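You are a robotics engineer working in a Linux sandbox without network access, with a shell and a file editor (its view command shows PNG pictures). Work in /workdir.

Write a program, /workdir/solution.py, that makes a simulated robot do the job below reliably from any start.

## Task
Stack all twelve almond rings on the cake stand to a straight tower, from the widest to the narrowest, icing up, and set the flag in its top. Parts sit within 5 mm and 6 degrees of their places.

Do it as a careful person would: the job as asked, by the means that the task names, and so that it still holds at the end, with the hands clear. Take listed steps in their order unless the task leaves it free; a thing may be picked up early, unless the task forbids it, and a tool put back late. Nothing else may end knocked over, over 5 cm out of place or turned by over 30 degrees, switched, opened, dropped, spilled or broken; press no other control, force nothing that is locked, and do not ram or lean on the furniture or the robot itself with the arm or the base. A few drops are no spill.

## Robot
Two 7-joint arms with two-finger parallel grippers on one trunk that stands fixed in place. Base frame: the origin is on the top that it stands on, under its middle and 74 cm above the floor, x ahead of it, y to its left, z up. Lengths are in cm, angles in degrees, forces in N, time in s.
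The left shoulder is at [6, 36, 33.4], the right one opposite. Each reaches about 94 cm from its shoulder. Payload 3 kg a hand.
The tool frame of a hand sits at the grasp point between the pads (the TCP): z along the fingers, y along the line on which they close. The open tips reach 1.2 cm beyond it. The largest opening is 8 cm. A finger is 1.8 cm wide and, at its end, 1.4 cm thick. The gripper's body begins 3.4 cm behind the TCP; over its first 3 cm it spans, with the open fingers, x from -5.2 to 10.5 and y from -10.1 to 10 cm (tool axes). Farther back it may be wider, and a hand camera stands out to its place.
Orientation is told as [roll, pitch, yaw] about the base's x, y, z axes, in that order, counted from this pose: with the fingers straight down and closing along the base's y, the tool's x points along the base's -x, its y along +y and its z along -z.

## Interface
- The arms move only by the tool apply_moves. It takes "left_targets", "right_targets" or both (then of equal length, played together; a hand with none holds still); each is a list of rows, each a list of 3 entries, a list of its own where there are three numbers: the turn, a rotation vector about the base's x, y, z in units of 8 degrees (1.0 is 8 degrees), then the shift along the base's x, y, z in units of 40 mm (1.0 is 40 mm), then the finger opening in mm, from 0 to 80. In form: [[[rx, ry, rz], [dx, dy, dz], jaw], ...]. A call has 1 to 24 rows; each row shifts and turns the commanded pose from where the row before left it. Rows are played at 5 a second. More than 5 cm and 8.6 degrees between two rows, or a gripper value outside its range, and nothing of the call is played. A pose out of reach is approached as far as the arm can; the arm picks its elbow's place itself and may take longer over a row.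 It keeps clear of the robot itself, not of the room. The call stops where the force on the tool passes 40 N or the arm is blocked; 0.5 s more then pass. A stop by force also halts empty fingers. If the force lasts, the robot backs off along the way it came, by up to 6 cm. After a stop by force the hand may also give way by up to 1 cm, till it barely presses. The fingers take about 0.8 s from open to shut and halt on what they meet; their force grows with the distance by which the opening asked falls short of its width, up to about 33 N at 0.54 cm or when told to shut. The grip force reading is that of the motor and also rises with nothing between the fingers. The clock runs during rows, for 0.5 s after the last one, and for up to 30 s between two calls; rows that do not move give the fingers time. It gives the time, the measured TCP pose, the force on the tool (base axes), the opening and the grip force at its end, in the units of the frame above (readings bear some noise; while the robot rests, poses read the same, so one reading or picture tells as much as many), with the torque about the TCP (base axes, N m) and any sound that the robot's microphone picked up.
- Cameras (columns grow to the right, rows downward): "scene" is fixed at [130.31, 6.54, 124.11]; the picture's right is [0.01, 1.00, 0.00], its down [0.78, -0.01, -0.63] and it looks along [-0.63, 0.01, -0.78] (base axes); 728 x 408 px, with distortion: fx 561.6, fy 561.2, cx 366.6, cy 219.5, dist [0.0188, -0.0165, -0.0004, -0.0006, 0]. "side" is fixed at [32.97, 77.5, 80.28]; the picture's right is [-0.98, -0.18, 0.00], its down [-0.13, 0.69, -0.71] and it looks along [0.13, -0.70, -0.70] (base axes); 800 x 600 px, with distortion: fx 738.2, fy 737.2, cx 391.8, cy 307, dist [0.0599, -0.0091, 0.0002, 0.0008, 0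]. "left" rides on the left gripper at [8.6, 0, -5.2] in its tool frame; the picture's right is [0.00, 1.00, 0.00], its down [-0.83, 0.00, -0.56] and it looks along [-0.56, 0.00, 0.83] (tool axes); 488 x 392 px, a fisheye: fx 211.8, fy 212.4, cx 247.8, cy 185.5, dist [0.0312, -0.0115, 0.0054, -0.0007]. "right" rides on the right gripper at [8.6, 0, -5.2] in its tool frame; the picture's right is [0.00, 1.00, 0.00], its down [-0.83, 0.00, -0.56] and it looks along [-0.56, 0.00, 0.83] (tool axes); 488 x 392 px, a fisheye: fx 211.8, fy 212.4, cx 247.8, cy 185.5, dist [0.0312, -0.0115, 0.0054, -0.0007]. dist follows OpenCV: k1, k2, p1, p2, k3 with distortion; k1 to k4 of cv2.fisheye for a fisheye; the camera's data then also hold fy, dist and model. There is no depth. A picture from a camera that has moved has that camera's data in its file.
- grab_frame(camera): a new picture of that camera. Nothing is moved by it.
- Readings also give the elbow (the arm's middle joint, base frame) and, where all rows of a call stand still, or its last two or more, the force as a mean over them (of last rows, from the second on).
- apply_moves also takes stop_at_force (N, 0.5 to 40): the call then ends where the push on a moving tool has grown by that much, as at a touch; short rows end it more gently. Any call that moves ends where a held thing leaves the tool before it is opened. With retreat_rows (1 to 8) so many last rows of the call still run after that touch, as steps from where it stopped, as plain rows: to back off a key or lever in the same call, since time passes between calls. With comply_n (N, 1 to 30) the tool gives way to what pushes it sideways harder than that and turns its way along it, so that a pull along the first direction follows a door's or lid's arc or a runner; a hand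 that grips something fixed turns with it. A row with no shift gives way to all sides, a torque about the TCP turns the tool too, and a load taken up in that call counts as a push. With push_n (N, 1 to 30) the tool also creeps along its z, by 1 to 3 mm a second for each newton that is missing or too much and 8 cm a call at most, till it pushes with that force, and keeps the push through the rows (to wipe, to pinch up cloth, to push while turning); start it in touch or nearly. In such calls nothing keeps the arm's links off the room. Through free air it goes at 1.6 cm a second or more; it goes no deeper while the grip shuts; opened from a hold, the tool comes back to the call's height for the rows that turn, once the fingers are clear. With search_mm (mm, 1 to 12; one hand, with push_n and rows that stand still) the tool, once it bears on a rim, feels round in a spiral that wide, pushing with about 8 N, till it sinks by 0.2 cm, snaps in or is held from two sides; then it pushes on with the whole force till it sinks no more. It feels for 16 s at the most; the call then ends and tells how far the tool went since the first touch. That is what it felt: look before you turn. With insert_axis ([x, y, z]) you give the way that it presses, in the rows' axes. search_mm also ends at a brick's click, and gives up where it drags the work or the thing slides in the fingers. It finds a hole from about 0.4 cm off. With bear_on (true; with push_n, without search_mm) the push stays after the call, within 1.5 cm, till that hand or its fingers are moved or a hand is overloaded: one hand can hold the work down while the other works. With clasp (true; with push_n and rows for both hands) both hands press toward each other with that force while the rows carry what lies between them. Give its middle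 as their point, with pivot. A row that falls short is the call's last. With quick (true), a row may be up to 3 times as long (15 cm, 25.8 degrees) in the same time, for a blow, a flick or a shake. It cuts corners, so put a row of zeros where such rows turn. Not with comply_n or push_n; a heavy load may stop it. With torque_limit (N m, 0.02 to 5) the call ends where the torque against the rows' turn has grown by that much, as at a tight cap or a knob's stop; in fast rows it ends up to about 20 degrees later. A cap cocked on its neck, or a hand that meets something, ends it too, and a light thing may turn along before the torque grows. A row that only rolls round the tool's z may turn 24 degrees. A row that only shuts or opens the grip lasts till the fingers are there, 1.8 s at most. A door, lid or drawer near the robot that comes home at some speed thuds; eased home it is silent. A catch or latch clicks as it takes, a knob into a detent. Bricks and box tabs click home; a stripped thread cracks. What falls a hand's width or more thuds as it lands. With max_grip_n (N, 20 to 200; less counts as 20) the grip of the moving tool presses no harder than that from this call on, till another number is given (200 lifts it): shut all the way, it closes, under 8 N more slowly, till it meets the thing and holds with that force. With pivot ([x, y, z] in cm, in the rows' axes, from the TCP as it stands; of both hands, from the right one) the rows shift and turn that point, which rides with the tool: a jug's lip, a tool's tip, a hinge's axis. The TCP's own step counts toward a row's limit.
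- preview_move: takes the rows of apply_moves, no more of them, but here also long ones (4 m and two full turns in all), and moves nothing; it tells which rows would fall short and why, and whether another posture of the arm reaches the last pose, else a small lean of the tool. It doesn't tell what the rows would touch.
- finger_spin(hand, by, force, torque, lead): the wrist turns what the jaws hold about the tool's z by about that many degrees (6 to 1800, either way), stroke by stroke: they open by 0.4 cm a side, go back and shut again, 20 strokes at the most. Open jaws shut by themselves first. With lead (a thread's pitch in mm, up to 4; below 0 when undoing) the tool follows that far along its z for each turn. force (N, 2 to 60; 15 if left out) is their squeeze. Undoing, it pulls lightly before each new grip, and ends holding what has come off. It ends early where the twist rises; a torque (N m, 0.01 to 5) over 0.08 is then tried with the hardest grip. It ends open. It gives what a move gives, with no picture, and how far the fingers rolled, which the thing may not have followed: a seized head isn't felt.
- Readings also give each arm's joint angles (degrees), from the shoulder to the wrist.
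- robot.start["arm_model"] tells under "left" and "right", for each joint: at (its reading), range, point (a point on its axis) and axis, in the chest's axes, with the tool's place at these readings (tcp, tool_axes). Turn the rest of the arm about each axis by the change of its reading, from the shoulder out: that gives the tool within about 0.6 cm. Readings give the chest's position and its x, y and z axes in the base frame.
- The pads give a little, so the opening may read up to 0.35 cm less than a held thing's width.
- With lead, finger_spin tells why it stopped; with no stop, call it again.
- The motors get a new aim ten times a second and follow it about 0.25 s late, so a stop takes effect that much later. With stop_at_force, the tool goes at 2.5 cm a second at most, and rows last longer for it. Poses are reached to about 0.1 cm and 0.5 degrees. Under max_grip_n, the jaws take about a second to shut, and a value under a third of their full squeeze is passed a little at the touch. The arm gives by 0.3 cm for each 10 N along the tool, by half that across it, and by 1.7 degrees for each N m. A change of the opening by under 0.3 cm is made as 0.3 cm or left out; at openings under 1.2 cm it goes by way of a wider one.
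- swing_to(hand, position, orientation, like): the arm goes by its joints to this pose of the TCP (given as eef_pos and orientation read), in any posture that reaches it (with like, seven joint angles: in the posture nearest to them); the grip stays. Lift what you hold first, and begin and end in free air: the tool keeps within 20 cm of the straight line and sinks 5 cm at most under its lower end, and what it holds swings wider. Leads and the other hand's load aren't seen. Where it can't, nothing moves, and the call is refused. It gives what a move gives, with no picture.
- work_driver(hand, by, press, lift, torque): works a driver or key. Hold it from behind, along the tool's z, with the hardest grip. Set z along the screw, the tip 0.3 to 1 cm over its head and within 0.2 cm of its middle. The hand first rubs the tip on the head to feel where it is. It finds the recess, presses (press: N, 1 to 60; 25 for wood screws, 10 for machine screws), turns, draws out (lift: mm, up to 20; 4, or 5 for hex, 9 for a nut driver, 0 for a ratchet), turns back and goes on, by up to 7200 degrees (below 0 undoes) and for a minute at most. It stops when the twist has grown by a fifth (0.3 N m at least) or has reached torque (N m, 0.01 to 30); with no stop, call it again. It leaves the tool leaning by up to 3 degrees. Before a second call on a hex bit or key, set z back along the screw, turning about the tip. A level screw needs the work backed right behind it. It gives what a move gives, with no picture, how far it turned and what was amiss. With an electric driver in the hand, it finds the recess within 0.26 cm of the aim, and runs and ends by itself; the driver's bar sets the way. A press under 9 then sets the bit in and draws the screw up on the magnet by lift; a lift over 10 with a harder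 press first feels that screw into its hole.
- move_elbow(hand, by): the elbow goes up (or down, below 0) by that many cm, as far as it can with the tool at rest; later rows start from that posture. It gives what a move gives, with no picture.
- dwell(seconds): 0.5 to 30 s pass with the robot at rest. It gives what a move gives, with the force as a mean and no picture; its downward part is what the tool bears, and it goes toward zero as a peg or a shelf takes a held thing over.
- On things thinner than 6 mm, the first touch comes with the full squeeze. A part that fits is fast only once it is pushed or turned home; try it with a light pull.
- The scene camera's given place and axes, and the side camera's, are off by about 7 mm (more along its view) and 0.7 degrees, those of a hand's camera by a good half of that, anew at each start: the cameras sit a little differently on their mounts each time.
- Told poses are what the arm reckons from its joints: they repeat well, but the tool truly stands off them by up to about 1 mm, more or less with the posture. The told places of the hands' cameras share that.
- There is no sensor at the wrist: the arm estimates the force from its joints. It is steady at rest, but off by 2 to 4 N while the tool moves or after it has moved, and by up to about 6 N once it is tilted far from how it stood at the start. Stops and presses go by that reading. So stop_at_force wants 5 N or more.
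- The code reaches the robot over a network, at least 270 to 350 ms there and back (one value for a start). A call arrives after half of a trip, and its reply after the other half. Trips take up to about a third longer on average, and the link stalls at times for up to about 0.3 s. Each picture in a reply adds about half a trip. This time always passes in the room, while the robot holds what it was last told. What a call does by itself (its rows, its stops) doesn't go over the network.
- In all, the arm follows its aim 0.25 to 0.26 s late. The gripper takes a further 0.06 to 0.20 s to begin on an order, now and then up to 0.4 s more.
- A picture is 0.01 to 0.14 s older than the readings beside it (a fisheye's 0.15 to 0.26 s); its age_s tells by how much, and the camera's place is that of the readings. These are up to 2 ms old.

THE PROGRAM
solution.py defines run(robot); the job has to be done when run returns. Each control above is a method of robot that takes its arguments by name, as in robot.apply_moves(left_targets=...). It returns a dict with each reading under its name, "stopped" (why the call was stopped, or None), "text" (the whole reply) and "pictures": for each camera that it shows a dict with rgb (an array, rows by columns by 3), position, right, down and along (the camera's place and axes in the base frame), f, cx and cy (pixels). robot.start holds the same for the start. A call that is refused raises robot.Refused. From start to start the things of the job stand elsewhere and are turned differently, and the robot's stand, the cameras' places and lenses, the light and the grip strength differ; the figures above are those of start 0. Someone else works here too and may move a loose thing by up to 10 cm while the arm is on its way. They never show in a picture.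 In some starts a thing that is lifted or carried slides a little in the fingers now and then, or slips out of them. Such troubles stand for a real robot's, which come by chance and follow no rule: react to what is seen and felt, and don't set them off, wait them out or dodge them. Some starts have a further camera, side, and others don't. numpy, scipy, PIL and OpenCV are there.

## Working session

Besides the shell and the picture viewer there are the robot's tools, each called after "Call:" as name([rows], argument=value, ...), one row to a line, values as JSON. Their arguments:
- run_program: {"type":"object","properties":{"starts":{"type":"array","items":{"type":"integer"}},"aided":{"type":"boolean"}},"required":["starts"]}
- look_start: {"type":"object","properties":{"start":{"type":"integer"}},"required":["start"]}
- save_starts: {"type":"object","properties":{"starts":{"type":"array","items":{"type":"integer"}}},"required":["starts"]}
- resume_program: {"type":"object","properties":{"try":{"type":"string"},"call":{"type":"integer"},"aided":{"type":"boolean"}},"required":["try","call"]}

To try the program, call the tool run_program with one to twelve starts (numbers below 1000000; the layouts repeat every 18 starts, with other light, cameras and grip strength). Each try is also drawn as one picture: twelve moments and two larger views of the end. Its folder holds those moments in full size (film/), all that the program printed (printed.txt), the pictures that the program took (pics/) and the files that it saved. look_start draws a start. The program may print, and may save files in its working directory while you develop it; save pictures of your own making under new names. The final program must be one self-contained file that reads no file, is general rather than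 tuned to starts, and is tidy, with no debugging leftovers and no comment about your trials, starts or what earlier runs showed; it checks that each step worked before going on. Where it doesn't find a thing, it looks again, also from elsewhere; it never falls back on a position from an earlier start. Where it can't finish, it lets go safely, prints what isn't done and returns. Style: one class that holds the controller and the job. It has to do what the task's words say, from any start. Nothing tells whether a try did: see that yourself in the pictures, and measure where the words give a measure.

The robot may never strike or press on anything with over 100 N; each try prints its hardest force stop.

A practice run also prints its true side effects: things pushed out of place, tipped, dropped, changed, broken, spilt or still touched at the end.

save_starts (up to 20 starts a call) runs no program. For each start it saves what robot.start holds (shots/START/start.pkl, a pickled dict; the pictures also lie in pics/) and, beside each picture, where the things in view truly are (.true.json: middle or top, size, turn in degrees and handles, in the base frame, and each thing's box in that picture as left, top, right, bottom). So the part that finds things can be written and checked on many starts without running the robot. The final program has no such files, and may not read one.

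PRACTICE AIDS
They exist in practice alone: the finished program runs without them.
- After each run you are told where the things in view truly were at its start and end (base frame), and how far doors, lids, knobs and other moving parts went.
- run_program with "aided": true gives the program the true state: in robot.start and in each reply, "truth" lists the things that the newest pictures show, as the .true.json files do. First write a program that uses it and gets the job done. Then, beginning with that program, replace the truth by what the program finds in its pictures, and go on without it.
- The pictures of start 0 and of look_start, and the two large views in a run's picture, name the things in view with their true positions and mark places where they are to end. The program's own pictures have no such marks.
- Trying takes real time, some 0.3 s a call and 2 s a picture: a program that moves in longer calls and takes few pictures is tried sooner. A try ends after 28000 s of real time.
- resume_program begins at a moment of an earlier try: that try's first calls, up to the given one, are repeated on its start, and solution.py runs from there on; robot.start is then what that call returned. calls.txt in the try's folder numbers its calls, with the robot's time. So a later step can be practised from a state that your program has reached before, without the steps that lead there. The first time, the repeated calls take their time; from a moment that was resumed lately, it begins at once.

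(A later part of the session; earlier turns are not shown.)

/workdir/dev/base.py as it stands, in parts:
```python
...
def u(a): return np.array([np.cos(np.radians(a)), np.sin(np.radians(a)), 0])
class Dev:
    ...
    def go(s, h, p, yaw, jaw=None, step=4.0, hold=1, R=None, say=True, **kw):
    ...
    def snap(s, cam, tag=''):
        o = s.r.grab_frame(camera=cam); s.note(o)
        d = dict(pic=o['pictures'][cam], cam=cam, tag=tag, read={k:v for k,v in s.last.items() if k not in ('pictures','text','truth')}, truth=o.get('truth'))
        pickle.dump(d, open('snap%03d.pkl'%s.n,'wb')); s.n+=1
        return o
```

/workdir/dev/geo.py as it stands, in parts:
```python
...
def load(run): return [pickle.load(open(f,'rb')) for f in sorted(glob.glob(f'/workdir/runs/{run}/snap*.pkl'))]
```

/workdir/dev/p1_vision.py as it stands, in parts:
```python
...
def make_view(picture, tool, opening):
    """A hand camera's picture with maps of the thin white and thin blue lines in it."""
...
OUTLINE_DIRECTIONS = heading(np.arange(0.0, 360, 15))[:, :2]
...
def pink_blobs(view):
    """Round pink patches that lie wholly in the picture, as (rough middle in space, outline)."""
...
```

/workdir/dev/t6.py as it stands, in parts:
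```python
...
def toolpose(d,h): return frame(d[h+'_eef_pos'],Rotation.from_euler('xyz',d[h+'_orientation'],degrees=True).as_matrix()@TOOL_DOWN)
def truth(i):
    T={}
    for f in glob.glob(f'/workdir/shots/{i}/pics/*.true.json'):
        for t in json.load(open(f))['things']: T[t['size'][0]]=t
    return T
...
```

```bash
cd /workdir; sed -n 421,900p dev/p2_job.py; cat dev/p3_dev.py; cat dev/base.py
```

```text
    def grip_ring(self, diameter):
        """Shuts the fingers on a ring with a light force, and checks that it is between them."""
        opening = held_width(diameter) - GRIP_FORCE / PAD_STIFFNESS
        for _ in range(4):
            width, force = self.set_fingers(opening, 4)
            print("   grip", round(opening, 2), width, force)
            if width < held_width(diameter) - 0.45:
                break
            if 0.65 * GRIP_FORCE < force < 1.8 * GRIP_FORCE:
                return
            self.set_fingers(opening + 0.35, 2)
            opening += (force - GRIP_FORCE) / PAD_STIFFNESS * 0.7
        raise Setback(f"the fingers didn't get a light hold of the {diameter} cm ring")

    def see_held_ring(self):
        """Measures how the ring lies in the fingers."""
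        view, diameter = self.look(), self.load.name
        expected = view.tool @ self.load.pose
        score, pose = fit_ring(view, diameter, expected)
        if score < RING_SURE:
            score, pose = find_ring(view, diameter, tipped(expected, (0, 10, 20, 30)), 2.5)
        if score < RING_SEEN or self.reading[f"{self.side}_finger_force"] < 2:
            raise Setback(f"the {diameter} cm ring isn't in the fingers")
        print("   held", round(score, 2), (pose[:3, 3] - expected[:3, 3]).round(2), round(tilt_of(pose), 1))
        self.load.pose = np.linalg.inv(view.tool) @ pose

    def pick_ring(self, diameter):
        ring, grip = self.approach_ring(diameter)
        self.move(shifted(grip, UP * (HOVER - 0.2)), pace=0.5)
        try:
            self.move(grip, pace=0.4, stop_at_force=8)
        except Setback:
            self.snags += [(x, y, 0, 0.1, z + 0.3) for x, y, z in placed(self.tool(), finger_points(self.opening)[:12])]
            raise
        self.grip_ring(diameter)
        del self.loose[diameter]
        self.load = SimpleNamespace(name=diameter, points=ring_points(diameter), pose=np.linalg.inv(self.tool()) @ ring)
        self.rise(3.0, pace=1.5)
        self.see_held_ring()

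    def tool_for(self, place, yaw):
        """The tool pose near this yaw at which the load stands upright at a position."""
        upright = levelled(frame(rotation=hand_rotation(yaw, *hand_angles(self.tool()[:3, :3])[1:]) @ self.load.pose[:3, :3]))
        return shifted(upright, place) @ np.linalg.inv(self.load.pose)

    def carry_to(self, place, height, see_load):
        """Carries the load to a height above the position that place() gives, and lines it up by sight."""
        yaws = np.arange(0.0, 360, 15)
        poses = np.array([self.tool_for(place(), yaw) for yaw in yaws])
        turning = np.array([abs(self.twist(pose) - self.twist(self.tool())) for pose in poses]) / 90
        costs = self.strain(poses) + turning + 8 * tightness(clearance(poses, body_points(), self.obstacles()), 0.5, 3)
        yaw = yaws[self.first_in_reach(costs, lambda index: [shifted(poses[index], UP * height), poses[index]])]
        self.travel(self.tool_for(place() + UP * height, yaw))
        for _ in range(5):
            see_load()
            self.follow_stand(self.view)
            goal, tool = self.tool_for(place() + UP * height, yaw), self.tool()
            if np.linalg.norm(goal[:3, 3] - tool[:3, 3]) < 0.4 and np.linalg.norm(turn_between(tool[:3, :3], goal[:3, :3])) < 3:
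                return shifted(goal, -UP * height)
            self.travel(goal)
        raise Setback("the load doesn't line up with its place")

    def tower_top(self):
        return self.stand[:3, 3] + UP * RING_HEIGHT * len(self.tower)

    def place_ring(self):
        diameter = self.load.name
        goal = self.carry_to(lambda: self.tower_top() + UP * RING_HEIGHT / 2, HEAD_ROOM + 0.2, self.see_held_ring)
        self.move(shifted(goal, UP * 0.6), pace=0.6)
        with suppress(Setback):
            self.move(shifted(goal, UP * 0.04), pace=0.3, stop_at_force=8)
        ring = self.tool() @ self.load.pose
        self.set_fingers(held_width(diameter) + 0.8)
        self.load = None
        self.rise(4.0, pace=2)
        score, ring = fit_ring(self.look(), diameter, ring)
        self.follow_stand(self.view)
        error = ring[:3, 3] - self.tower_top() - UP * RING_HEIGHT / 2
        print(f"ring {diameter}: {np.linalg.norm(error):.2f} cm and {tilt_of(ring):.1f} degrees off", round(score, 2), error.round(2))
        if score < RING_SEEN or np.linalg.norm(error) > PLACE_TOLERANCE or tilt_of(ring) > 3.5:
            self.loose[diameter] = score, ring
            raise Setback(f"the {diameter} cm ring doesn't sit right")
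        self.tower.append((diameter, ring))

    # ------------------------------------------------------------ flag

    def measure_flag(self, near):
        """The flag's pose from looks out of two directions."""
        views, outlines = [], []
        for twists in ((40, 70, 10), (-50, -80, -20)):
            view = self.look_down_at(near, near[2] + 22, twists)
            blobs = [blob for blob in pink_blobs(view) if np.linalg.norm(blob[0] - near) < 13]
            if not blobs:
                raise Setback("the flag isn't to be seen")
            views.append(view)
            outlines.append((view, blobs[0][1]))
        pose, error = fit_marzipan(outlines, frame(blobs[0][0]), (9, 9, 9))
        rotation, score = fit_cloth(views, pose[:3, 3], upright=True)
        print("   flag", pose[:3, 3].round(2), round(error, 2), round(bearing(rotation[:, 0])), round(score, 2))
        if error > 2 or score < CLOTH_SEEN:
            raise Setback("the flag couldn't be made out")
        self.flag = SimpleNamespace(pose=frame(pose[:3, 3], rotation), cloth_score=score)
        self.last_seen[FLAG] = pose[:3, 3]
        return self.flag.pose

    def see_marzipan(self, expected, spread):
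        """The flag's pose near an expected one, from a new picture; None where it isn't there."""
        for middle, outline in pink_blobs(self.look()):
            if np.linalg.norm(middle - expected[:3, 3]) < 3:
                pose, error = fit_marzipan([(self.view, outline)], expected, spread)
                print("   marzipan", (pose[:3, 3] - expected[:3, 3]).round(2), round(error, 2))
                return pose
        return None

    def see_held_flag(self):
        pose = self.see_marzipan(self.tool() @ self.load.pose, (1, 1, 0.05))
        if pose is None:
            raise Setback("the flag isn't in the fingers")
        self.load.pose = np.linalg.inv(self.tool()) @ pose

    def pick_flag(self):
        if self.flag is None:
            self.search(lambda: self.flag, self.last_seen.get(FLAG, self.stand[:3, 3]))
        flag = self.measure_flag(self.flag.pose[:3, 3])
        poses = flag @ flag_grips()
        costs = self.strain(poses) + 8 * tightness(clearance(poses, body_points(), self.obstacles(FLAG)), 0.5, 3)
        grip = poses[self.first_in_reach(costs, lambda index: [backed(poses[index], 5), poses[index]])]
        self.opening = 2.6
        self.travel(backed(grip, 5))
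        seen = self.see_marzipan(flag, (1, 1, 0.01))
        if seen is None or level_distance(seen, flag) > 0.6:
            raise Setback("the flag isn't where it was")
        grip = shifted(grip, seen[:3, 3] - flag[:3, 3])
        self.move(backed(grip, 4), grip, pace=0.5, stop_at_force=8)
        width, force = self.set_fingers(0, 8)
        print("   grip", width, force)
        self.flag = None
        self.load = SimpleNamespace(name=FLAG, points=flag_points(), pose=np.linalg.inv(self.tool()) @ seen)
        self.rise(3.0, pace=1.0)
        self.see_held_flag()

    def place_flag(self):
        def seat():
            return self.tower_top() + UP * (PEG_TIP - PEG_SINKS)

        goal = self.carry_to(seat, PEG_SINKS + HEAD_ROOM + 0.2, self.see_held_flag)
        self.move(shifted(goal, UP * (PEG_SINKS + 0.4)), pace=0.6)
        with suppress(Setback):
            self.move(shifted(goal, UP * 0.04), pace=0.3, stop_at_force=6)
        self.set_fingers(2.6, 5)
        self.flag = SimpleNamespace(pose=self.tool() @ self.load.pose, cloth_score=1.0)
        self.load = None
        self.move(backed(self.tool(), 5), pace=1.5)
        flag = self.measure_flag(seat())
        error = flag[:3, 3] - seat()
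        print(f"flag: {np.linalg.norm(error):.2f} cm off", error.round(2))
        if np.linalg.norm(error) > 0.45:
            raise Setback("the flag doesn't sit right")
        self.flag_is_set = True

    # ------------------------------------------------------------ the whole job

    def let_go(self):
        """Sets down whatever the fingers may hold, and lifts the hand clear."""
        with suppress(Setback):
            if self.load and self.reading[f"{self.side}_finger_force"] > 2:
                points = np.vstack([placed(self.load.pose, self.load.points), finger_points(self.opening)])
                beside, above = gaps(self.tool()[None], points, self.obstacles())
                self.move(shifted(self.tool(), -UP * above[beside < 0].min()), pace=0.5, stop_at_force=6)
        if self.load:
            self.last_seen[self.load.name] = (self.tool() @ self.load.pose)[:3, 3]
            self.set_fingers(self.reading[f"{self.side}_width"] + 0.8)
            self.load = None
        with suppress(Setback):
            self.rise(6.0)

    def next_step(self):
        if self.stand is None:
            self.survey()
            self.calibrate()
        elif len(self.tower) < len(DIAMETERS):
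            self.pick_ring(DIAMETERS[len(self.tower)])
            self.place_ring()
        else:
            self.pick_flag()
            self.place_flag()

    def build(self):
        setbacks = 0
        while not self.flag_is_set and setbacks < MOST_SETBACKS:
            try:
                self.next_step()
            except Setback as setback:
                print(f"Setback: {setback}.")
                setbacks += 1
                self.let_go()
        if self.flag_is_set:
            print("The tower stands and the flag is set.")
        else:
            print(f"Not done: {len(DIAMETERS) - len(self.tower)} rings aren't stacked and the flag isn't set.")


def run(robot):
    CakeBuilder(robot).build()


# ---- development harness
import pickle, time, traceback
class Spy:
    def __init__(s, robot):
        s.r = robot; s.start = robot.start; s.Refused = robot.Refused; s.n = 0; s.last = robot.start; s.truth = {}; s.previews = 0; s.calls = 0
    def note(s, o):
        for t in o.get('truth', []) or []: s.truth[round(t['size'][0], 1)] = t
    def apply_moves(s, **k):
        o = s.r.apply_moves(**k); s.last = o; s.note(o); s.calls += 1
        h = 'left' if 'left_targets' in k else 'right'
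        if o['stopped'] or o.get('heard') or 'short' in o['text']: print('   !!', o['clock'], o['text'].replace('\n', ' | ')[:900])
        print('      mv t%.0f' % o['clock'], len(k[h + '_targets']), o[h + '_eef_pos'], o[h + '_orientation'], 'w', o[h + '_width'], o[h + '_finger_force'], 'F', o[h + '_force'], 'q', np.round(o[h + '_joint angles']).astype(int).tolist(), 'pv', s.previews)
        s.previews = 0
        return o
    def preview_move(s, **k):
        s.previews += 1; o = s.r.preview_move(**k)
        if 'every row is in reach' not in o['text'] and s.previews < 4: print('      pv', o['text'][:260].replace('\n', ' '))
        return o
    def grab_frame(s, camera):
        o = s.r.grab_frame(camera=camera); s.note(o)
        d = dict(pic=o['pictures'][camera], cam=camera, mount=s.job.mounts.get(camera), read={k: v for k, v in s.last.items() if k not in ('pictures', 'text', 'truth')}, truth=o.get('truth'),
                 tower=s.job.tower, stand=s.job.stand, load=s.job.load and dict(vars(s.job.load)), tag=[f.name for f in traceback.extract_stack()[-5:-2]])
        pickle.dump(d, open('snap%03d.pkl' % s.n, 'wb')); print('      snap', s.n, d['tag'][-2:]); s.n += 1
        return o
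    def __getattr__(s, n): return getattr(s.r, n)
class DevBuilder(CakeBuilder):
    def note_all(self, *a, **k):
        super().note_all(*a, **k)
        print('      seen', ' '.join('%s:%.2f(%.1f,%.1f,%.1f)' % (D, r, *p[:3, 3]) for D, (r, p) in sorted(self.loose.items(), reverse=True)), '| stand', self.stand is not None and self.stand[:2, 3].round(1), '| flag', self.flag and (self.flag.pose[:3, 3].round(1), round(bearing(self.flag.pose[:3, 0])), round(self.flag.cloth_score, 2)))
    def pick_ring(self, D):
        print('== ring', D); super().pick_ring(D)
def run(robot):
    spy = Spy(robot); spy.job = DevBuilder(spy); t = time.process_time()
    spy.job.build(); print('cpu', time.process_time() - t)
import time, pickle
import numpy as np
from scipy.spatial.transform import Rotation as Rot
R0 = np.diag([-1., 1., -1.])
def rz(a): return Rot.from_euler('z', a, degrees=True).as_matrix()
def u(a): return np.array([np.cos(np.radians(a)), np.sin(np.radians(a)), 0])
class Dev:
    def __init__(s, robot):
        s.r = robot; s.last = robot.start; s.n = 0; s.log=[]
        s.jaw = {h: 10*robot.start[h+'_width'] for h in ('left','right')}
        s.truth = {}
        s.note(robot.start)
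        s.cmd = {h: s.pose(h) for h in ('left','right')}
    def note(s, o):
        for t in o.get('truth', []) or []:
            s.truth[round(t['size'][0],1)] = t
    def pose(s, h):
        return np.array(s.last[h+'_eef_pos']), Rot.from_euler('xyz', s.last[h+'_orientation'], degrees=True).as_matrix() @ R0
    def rows(s, h, p, R, jaw, step=4.0, turn=8.0, frm=None):
        p0, Rn = frm or s.cmd[h]
        d = np.array(p, float) - p0
        w = Rot.from_matrix(R @ Rn.T).as_rotvec(degrees=True)
        n = max(1, int(np.ceil(max(np.linalg.norm(d)/step, np.linalg.norm(w)/turn))))
        return [[list(w/n/8), list(d/n/4), float(jaw)]]*n
    def go(s, h, p, yaw, jaw=None, step=4.0, hold=1, R=None, say=True, **kw):
        if jaw is not None: s.jaw[h] = jaw
        R = rz(yaw) @ R0 if R is None else R
        rows = s.rows(h, p, R, s.jaw[h], step) + [[[0,0,0],[0,0,0],float(s.jaw[h])]]*hold
        while rows:
            o = s.r.apply_moves(**{h+'_targets': rows[:24]}, **kw); rows = rows[24:]
            s.last = o; s.note(o); s.cmd[h] = (np.array(p,float), R)
            if say or o['stopped']: print('go', h[0], np.round(p,2), yaw, '->', o[h+'_eef_pos'], o[h+'_orientation'], 'w', o[h+'_width'], o[h+'_finger_force'], 'F', o[h+'_force'], 'q', np.round(o[h+'_joint angles']).astype(int).tolist(), o['stopped'], o.get('heard',''))
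            if o['stopped']: s.cmd[h] = s.pose(h); break
        return o
    def snap(s, cam, tag=''):
        o = s.r.grab_frame(camera=cam); s.note(o)
        d = dict(pic=o['pictures'][cam], cam=cam, tag=tag, read={k:v for k,v in s.last.items() if k not in ('pictures','text','truth')}, truth=o.get('truth'))
        pickle.dump(d, open('snap%03d.pkl'%s.n,'wb')); s.n+=1
        return o
```

View /workdir/start0/pics/000_scene.png

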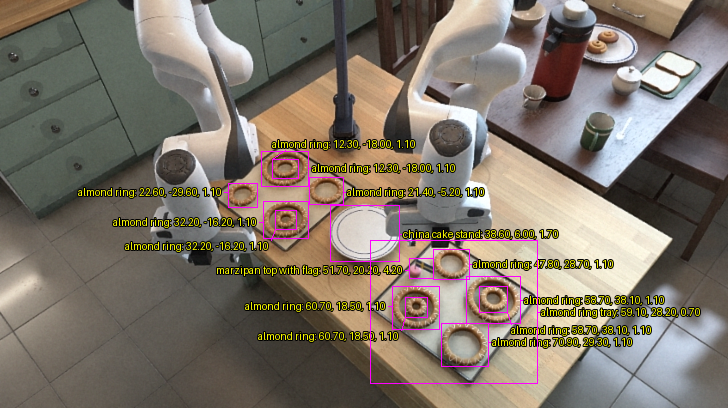

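```bash
cd /workdir; cat solution.py | sed -n 38,200p; ls runs/008_start0 runs/006_start0 | head -60; cat runs/008_start0/printed.txt; cat dev/geo.py dev/t6.py | head -90
```

```text
        pickle.dump(d, open('snap%03d.pkl'%s.n,'wb')); s.n+=1
        return o
def run(robot):
    s = Dev(robot); L='left'
    s.go('right', np.array([6,-36,35])+u(-15)*65, -15, say=False)
    for c,D in (((70.8,29.3),10.8),):
        p=np.array([c[0]-(D/2-.8),c[1]])
        s.go(L,[*p,6],-90,jaw=24,say=False)
        for z in (1.8,2.2,2.4,2.5,2.6,2.7,2.8):
            s.go(L,[*p,z],-90,jaw=24,say=False)
            for ask in (14.5,) if z<2.3 else (14.5,11.5,8.5):
                o=s.go(L,[*p,z],-90,jaw=ask,hold=4,say=False,max_grip_n=20)
                print(z,o['left_eef_pos'],ask,o['left_width'],o['left_finger_force'],o['left_force'])
                if o['left_finger_force']>3: break
            s.go(L,[*p,z],-90,jaw=24,hold=3,say=False)
        s.go(L,[*p,6],-90,jaw=24,say=False)
    # nested pair: shallow entry with an error, spread, go down
    c=np.array([58.6,38.1]); D=13.2
    for az,err,zs in ((180,0.0,2.6),):
      for az,err in ((180,0.2),(0,-0.2)):
        s.snap(L); t=s.truth; print(t[13.2]['centre'],t[6.8]['centre'])
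        c=np.array(t[13.2]['centre'][:2])-[0.1,0]
        p=c+u(az)[:2]*(D/2-.84+err)
        s.go(L,[*p,6],-90,jaw=18,say=False); s.go(L,[*p,3.3],-90,say=False)
        s.go(L,[*p,zs],-90,step=.3,stop_at_force=8)
        s.go(L,[*p,zs],-90,jaw=31,hold=3); s.snap(L); print(t[13.2]['centre'],t[6.8]['centre'])
        s.go(L,[*p,zs],-90,jaw=23,hold=2)
        s.go(L,[*p,1.8],-90,step=.3,stop_at_force=8); s.snap(L); print(t[13.2]['centre'],t[6.8]['centre'])
        s.go(L,[*p,6],-90,say=False)
        if az==180: break
    c=np.array([60.6,18.5]); D=11.6
    p=c+u(20)[:2]*(D/2-.84-0.2); zs=2.6
    s.go(L,[*s.cmd[L][0][:2],12],-90,say=False); s.go(L,[*p,12],-70,jaw=18,say=False); s.go(L,[*p,3.3],-70,say=False)
    s.go(L,[*p,zs],-70,step=.3,stop_at_force=8)
    s.go(L,[*p,zs],-70,jaw=31,hold=3); s.snap(L); print(t[11.6]['centre'],t[5.2]['centre'])
    s.go(L,[*p,zs],-70,jaw=23,hold=2)
    s.go(L,[*p,1.8],-70,step=.3,stop_at_force=8); s.snap(L); print(t[11.6]['centre'],t[5.2]['centre'])
runs/006_start0:
calls.txt
film
film.png
pics
printed.txt
snap000.pkl
snap001.pkl
snap002.pkl
snap003.pkl
snap004.pkl
snap005.pkl
snap006.pkl
snap007.pkl
snap008.pkl
snap009.pkl
snap010.pkl
snap011.pkl
snap012.pkl
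snap013.pkl
snap014.pkl
snap015.pkl
snap016.pkl
snap017.pkl
snap018.pkl
snap019.pkl
snap020.pkl
snap021.pkl
snap022.pkl
snap023.pkl
snap024.pkl
snap025.pkl
snap026.pkl
snap027.pkl
snap028.pkl
snap029.pkl
snap030.pkl
snap031.pkl
snap032.pkl
snap033.pkl
snap034.pkl
snap035.pkl
snap036.pkl
snap037.pkl
snap038.pkl
snap039.pkl
snap040.pkl
snap041.pkl
snap042.pkl
snap043.pkl
snap044.pkl
snap045.pkl
snap046.pkl
snap047.pkl
snap048.pkl
snap049.pkl
snap050.pkl
snap051.pkl
snap052.pkl
snap053.pkl
1.8 [66.21, 29.31, 1.84] 14.5 1.66 12.2 [-0.2, 0.7, -0.3]
2.2 [66.22, 29.31, 2.23] 14.5 1.62 9.2 [0.2, 0.3, -0.8]
2.4 [66.22, 29.3, 2.42] 14.5 1.62 9.6 [0.1, -0.5, -1.3]
2.5 [66.2, 29.27, 2.5] 14.5 1.62 9.7 [0.3, -0.3, -1.4]
2.6 [66.21, 29.31, 2.65] 14.5 1.44 0.3 [0.2, -0.2, 0.0]
2.6 [66.24, 29.26, 2.81] 11.5 1.18 3.8 [0.5, 0.9, 4.4]
2.7 [66.23, 29.25, 2.73] 14.5 1.4 0.1 [1.4, 1.2, -0.2]
2.7 [66.27, 29.29, 2.8] 11.5 1.14 0.6 [1.8, 1.1, 2.0]
2.7 [66.21, 29.27, 2.92] 8.5 0.72 0.0 [-0.6, 0.8, 4.7]
2.8 [66.14, 29.25, 2.81] 14.5 1.45 0.0 [-0.2, 1.0, -0.4]
2.8 [66.14, 29.26, 2.82] 11.5 1.15 0.2 [0.0, 1.1, -0.3]
2.8 [66.19, 29.24, 2.93] 8.5 0.92 0.1 [0.1, 1.1, 1.5]
[58.7, 38.1, 1.1] [58.7, 38.1, 1.1]
go l [52.64 38.1   2.6 ] -90 -> [52.7, 38.06, 2.7] [0.0, -0.1, -89.9] w 1.82 0.3 F [0.6, 0.5, 0.1] q [-14, 25, 9, 141, -15, 15, -82] None 
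go l [52.64 38.1   2.6 ] -90 -> [52.68, 38.04, 2.58] [0.0, -0.1, -89.9] w 3.12 0.0 F [-0.5, 0.0, -0.1] q [-14, 25, 9, 141, -15, 14, -82] None 
[58.7, 38.1, 1.1] [59.4, 38.1, 1.1]
go l [52.64 38.1   2.6 ] -90 -> [52.68, 38.05, 2.7] [0.0, -0.1, -89.9] w 2.22 0.0 F [-0.8, -0.6, -1.0] q [-14, 25, 9, 141, -15, 14, -82] None 
go l [52.64 38.1   1.8 ] -90 -> [52.66, 38.09, 1.83] [0.0, -0.1, -89.9] w 2.22 0.1 F [0.6, -0.1, 0.8] q [-14, 27, 8, 141, -16, 14, -81] None 
[58.7, 38.1, 1.1] [59.4, 38.1, 1.1]
go l [65.07 20.13  2.6 ] -70 -> [65.14, 20.09, 2.79] [0.0, 0.3, -70.0] w 1.81 0.1 F [1.7, 0.6, 2.6] q [3, 40, 12, 111, -15, 31, -45] None 
go l [65.07 20.13  2.6 ] -70 -> [65.08, 20.11, 2.67] [0.0, 0.3, -70.0] w 3.11 0.0 F [0.0, 0.9, 0.8] q [3, 40, 12, 111, -15, 31, -45] None 
[60.7, 18.5, 1.1] [59.6, 18.1, 1.1]
go l [65.07 20.13  2.6 ] -70 -> [65.08, 20.12, 2.65] [0.0, 0.3, -70.0] w 2.21 0.1 F [0.0, 1.0, 0.7] q [3, 40, 12, 111, -15, 31, -45] None 
go l [65.07 20.13  1.8 ] -70 -> [65.12, 20.08, 1.89] [0.0, 0.3, -70.0] w 2.21 0.1 F [0.8, 0.3, -0.3] q [3, 41, 11, 110, -15, 30, -45] None 
[60.6, 18.5, 1.1] [59.6, 18.1, 1.1]
import numpy as np, cv2, pickle, glob
from scipy.spatial.transform import Rotation as Rot
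def project(pic, P, mount=None):
    A=np.array([pic['right'],pic['down'],pic['along']],float); c=np.array(pic['position'],float)
    X=(P-c)@A.T
    if mount is not None:
        X=(X-mount[3:])@Rot.from_rotvec(mount[:3]).as_matrix()
    k=pic['dist']
    if pic['model']=='fisheye':
        r=np.hypot(X[...,0],X[...,1])+1e-9; t=np.arctan2(r,X[...,2]); t2=t*t
        s=t*(1+t2*(k[0]+t2*(k[1]+t2*(k[2]+t2*k[3]))))/r
        x,y=X[...,0]*s,X[...,1]*s
    else:
        x,y=X[...,0]/X[...,2],X[...,1]/X[...,2]; r2=x*x+y*y; s=1+r2*(k[0]+r2*(k[1]+r2*k[4]))
        x,y=x*s+2*k[2]*x*y+k[3]*(r2+2*x*x), y*s+k[2]*(r2+2*y*y)+2*k[3]*x*y
    return np.stack([pic['f']*x+pic['cx'],pic['fy']*y+pic['cy']],-1)
def sample(img,uv):
    return cv2.remap(img,uv[...,0].astype(np.float32),uv[...,1].astype(np.float32),cv2.INTER_CUBIC)
def load(run): return [pickle.load(open(f,'rb')) for f in sorted(glob.glob(f'/workdir/runs/{run}/snap*.pkl'))]
from p1_vision import *
import pickle, json, time, glob
def toolpose(d,h): return frame(d[h+'_eef_pos'],Rotation.from_euler('xyz',d[h+'_orientation'],degrees=True).as_matrix()@TOOL_DOWN)
def truth(i):
    T={}
    for f in glob.glob(f'/workdir/shots/{i}/pics/*.true.json'):
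        for t in json.load(open(f))['things']: T[t['size'][0]]=t
    return T
if __name__=='__main__':
  for i in range(18):
    d=pickle.load(open(f'/workdir/shots/{i}/start.pkl','rb')); T=truth(i); h='right' if i==12 else 'left'
    t0=time.time(); v=make_view(d['pictures'][h],toolpose(d,h),8)
    plane=frame((*d[h+'_eef_pos'][:2],1.7)); m,st=plane_map(v,v.icing,plane,36); line=''
    for D in DIAMETERS:
        g=ring_guesses(m,st,plane,D,2); q,p,sz=max([(*fit_ring(v,D,p),sz) for sz,p in g],key=lambda f:f[0])
        e=np.linalg.norm(p[:2,3]-T[D]['centre'][:2])
        line+=' %s%.2f/%02d'%('*' if e<1.5 else ' ',q,sz*1000)
    q,p=find_stand(v,plane[:2,3],30)
    line+=' st %.2f %.1f'%(q,np.linalg.norm(p[:2,3]-T[19.0]['centre'][:2]))
    for c,o in pink_blobs(v):
        p,e=fit_marzipan([(v,o)],frame((*c[:2],1.97)),(9,9,.01)); R,sc=fit_cloth([v],p[:3,3],True)
        line+=' | z%.1f e%.1f d%.1f yaw%+d s%.2f'%(c[2],e,np.linalg.norm(p[:2,3]-(T[6.5]['centre']-1.65*heading(T[6.5]['yaw']))[:2]),wrapped(bearing(R[:,0])-T[6.5]['yaw']),sc)
    print(i,line,'%.1fs'%(time.time()-t0))
```

```bash
cd /workdir; cat > dev/e9.py <<'EOF'
def run(robot):
    s = Dev(robot); L='left'
    s.go('right', np.array([6,-36,35])+u(-15)*65, -15, say=False)
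    s.go(L,[52,20,20],0,jaw=26,say=False); s.snap(L)
    t=s.truth[6.5]; print(t)
    c=np.array(t['centre'])-1.65*u(t['yaw']); c=c[:2]-[0.1,0]; yaw=t['yaw']-180
    s.go(L,[*c,12],yaw,say=False); s.snap(L,'before')
    for ask in (4.0,3.0,2.5,2.0,1.5,1.0):
        s.go(L,[*c,6.2],yaw,jaw=26,step=1.5,say=False)
        s.go(L,[*c,6.2],yaw,jaw=9,hold=3,say=False,max_grip_n=20)
        o=s.go(L,[*c,6.2],yaw,jaw=ask,hold=6,say=False,max_grip_n=20)
        print(ask,o['left_width'],o['left_finger_force'],o['left_force'])
        s.go(L,[*c,6.7],yaw,step=.3); s.snap(L,'held %s'%ask); print(s.truth[6.5]['centre'])
        s.go(L,[*c,6.2],yaw,step=.3,say=False)
        s.go(L,[*c,6.2],yaw,jaw=26,hold=4,say=False)
        s.go(L,[*c,12],yaw,say=False); s.snap(L,'after %s'%ask); print(s.truth[6.5]['centre'])
EOF
(cat dev/base.py dev/e9.py) > solution.py
```

```text
(no output)
```

Call:
run_program(starts=[0], aided=true)

```text
start 0: the program ran to its end; ended at 98 s after 59 calls; force stops 0; side effects: none; picture: runs/009_start0/film.png
truly, at the start (base frame, cm): china cake stand middle [38.6, 6.0, 1.7], turned 133.0 degrees; almond ring middle [12.3, -18.0, 1.1], turned 49.0 degrees; almond ring middle [58.7, 38.1, 1.1], turned 86.0 degrees; almond ring middle [32.2, -16.2, 1.1], turned 123.0 degrees; almond ring middle [60.7, 18.5, 1.1], turned 160.0 degrees; almond ring middle [70.9, 29.3, 1.1], turned -163.0 degrees; almond ring middle [21.4, -5.2, 1.1], turned -126.0 degrees; almond ring middle [47.8, 28.7, 1.1], turned -89.0 degrees; almond ring middle [22.6, -29.6, 1.1], turned -52.0 degrees; almond ring middle [12.3, -18.0, 1.1], turned -15.0 degrees; almond ring middle [58.7, 38.1, 1.1], turned 22.0 degrees; almond ring middle [32.2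, -16.2, 1.1], turned 59.0 degrees; almond ring middle [60.7, 18.5, 1.1], turned 96.0 degrees; marzipan top with flag middle [51.7, 20.2, 4.2], turned 59.0 degrees; almond ring tray middle [59.1, 28.2, 0.7], turned 49.0 degrees
truly, at the end (base frame, cm): china cake stand middle [38.6, 6.0, 1.7], turned 133.0 degrees; almond ring middle [12.3, -18.0, 1.1], turned 49.0 degrees; almond ring middle [58.7, 38.1, 1.1], turned 86.0 degrees; almond ring middle [32.2, -16.2, 1.1], turned 123.0 degrees; almond ring middle [60.7, 18.5, 1.1], turned 160.0 degrees; almond ring middle [70.9, 29.3, 1.1], turned -163.0 degrees; almond ring middle [21.4, -5.2, 1.1], turned -126.0 degrees; almond ring middle [47.8, 28.7, 1.1], turned -89.0 degrees; almond ring middle [22.6, -29.6, 1.1], turned -52.0 degrees; almond ring middle [12.3, -18.0, 1.1], turned -15.0 degrees; almond ring middle [58.7, 38.1, 1.1], turned 22.0 degrees; almond ring middle [32.2, -16.2, 1.1], turned 59.0 degrees; almond ring middle [60.7, 18.5, 1.1], turned 96.0 degrees; marzipan top with flag middle [51.7, 20.2, 4.2], turned 59.0 degrees; almond ring tray middle [59.1, 28.2, 0.7], turned 49.0 degrees
{'name': 'marzipan top with flag', 'centre': [51.7, 20.2, 4.2], 'size': [6.5, 3.2, 7.6], 'yaw': 59.0, 'tilt': 0, 'foot_top_z': [0.4, 8.0]}
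4.0 0.42 0.0 [1.0, 0.5, 0.0]
go l [50.75 18.79  6.7 ] -121.0 -> [50.69, 18.7, 6.73] [0.1, 0.0, -121.0] w 0.42 0.1 F [0.4, -0.2, -0.5] q [7, 20, 12, 141, -12, 21, -92] None 
[51.7, 20.2, 4.2]
[51.7, 20.2, 4.2]
3.0 0.44 0.1 [0.5, 0.4, 0.1]
go l [50.75 18.79  6.7 ] -121.0 -> [50.74, 18.7, 6.7] [0.1, 0.0, -121.0] w 0.44 0.1 F [0.2, -0.4, -1.1] q [6, 20, 13, 140, -12, 21, -91] None 
[51.7, 20.2, 4.2]
[51.7, 20.2, 4.2]
2.5 0.26 0.2 [0.9, 0.1, 0.5]
go l [50.75 18.79  6.7 ] -121.0 -> [50.7, 18.7, 6.74] [0.1, 0.0, -121.0] w 0.26 0.1 F [0.1, 1.3, -1.6] q [6, 20, 13, 140, -13, 21, -91] None 
[51.7, 20.2, 4.7]
[51.7, 20.2, 4.2]
2.0 0.22 32.7 [0.6, 0.7, -0.4]
go l [50.75 18.79  6.7 ] -121.0 -> [50.72, 18.65, 6.68] [0.1, 0.0, -121.0] w 0.22 33.3 F [0.3, 0.5, -1.9] q [7, 20, 12, 140, -12, 21, -91] None 
[51.7, 20.2, 4.6]
[51.7, 20.2, 4.2]
1.5 0.22 19.9 [1.3, 0.3, -0.2]
go l [50.75 18.79  6.7 ] -121.0 -> [50.72, 18.7, 6.7] [0.1, 0.0, -121.0] w 0.22 19.8 F [1.0, -0.2, -1.2] q [6, 20, 13, 140, -12, 21, -91] None 
[51.7, 20.2, 4.7]
[51.7, 20.2, 4.2]
1.0 0.22 20.8 [0.5, 0.7, -0.3]
go l [50.75 18.79  6.7 ] -121.0 -> [50.76, 18.74, 6.66] [0.1, 0.0, -121.0] w 0.22 20.9 F [1.0, 1.5, -1.1] q [6, 20, 13, 140, -13, 21, -91] None 
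[51.7, 20.2, 4.7]
[51.7, 20.2, 4.2]
```

```bash
cd /workdir/dev; cat > t15.py <<'EOF'
from t6 import *
from geo import load
S=load('009_start0'); ims=[]
for d in S[1:]:
    v=make_view(d['pic'],toolpose(d['read'],'left'),d['read']['left_width'])
    for c,o in pink_blobs(v):
        w=o[:12]+o[12:]; print(d['tag'],w[[0,3,6,9]].round(1),(w[0]/w[6]).round(3))
        m=(OUTLINE_DIRECTIONS.T@o/12).astype(int)
    im=d['pic']['rgb'][max(0,m[1]-90):m[1]+70,m[0]-70:m[0]+70]; ims.append(cv2.resize(im,(210,240)))
ims+= [ims[0]*0]*(14-len(ims))
cv2.imwrite('../my/f9.png',np.vstack([np.hstack(ims[:7]),np.hstack(ims[7:])])[...,::-1])
EOF
python3 t15.py
```

```text
before [37.6 40.2 39.6 40.2] 0.949
held 4.0 [50.6 53.6 51.6 53.6] 0.981
after 4.0 [37.6 40.2 39.6 40.2] 0.949
held 3.0 [51.6 53.6 51.6 53.6] 1.0
after 3.0 [37.6 39.5 39.6 40.9] 0.949
held 2.5 [52.6 54.3 52.6 55. ] 1.0
after 2.5 [37.6 40.2 38.6 40.2] 0.974
held 2.0 [45.6 50.8 52.6 50.8] 0.867
after 2.0 [34.6 38.8 38.6 39.5] 0.896
held 1.5 [46.6 50.8 52.6 50.8] 0.886
after 1.5 [34.6 38.8 38.6 39.5] 0.896
held 1.0 [45.6 50.8 52.6 50.8] 0.867
after 1.0 [34.6 38.1 39.6 38.8] 0.874
```

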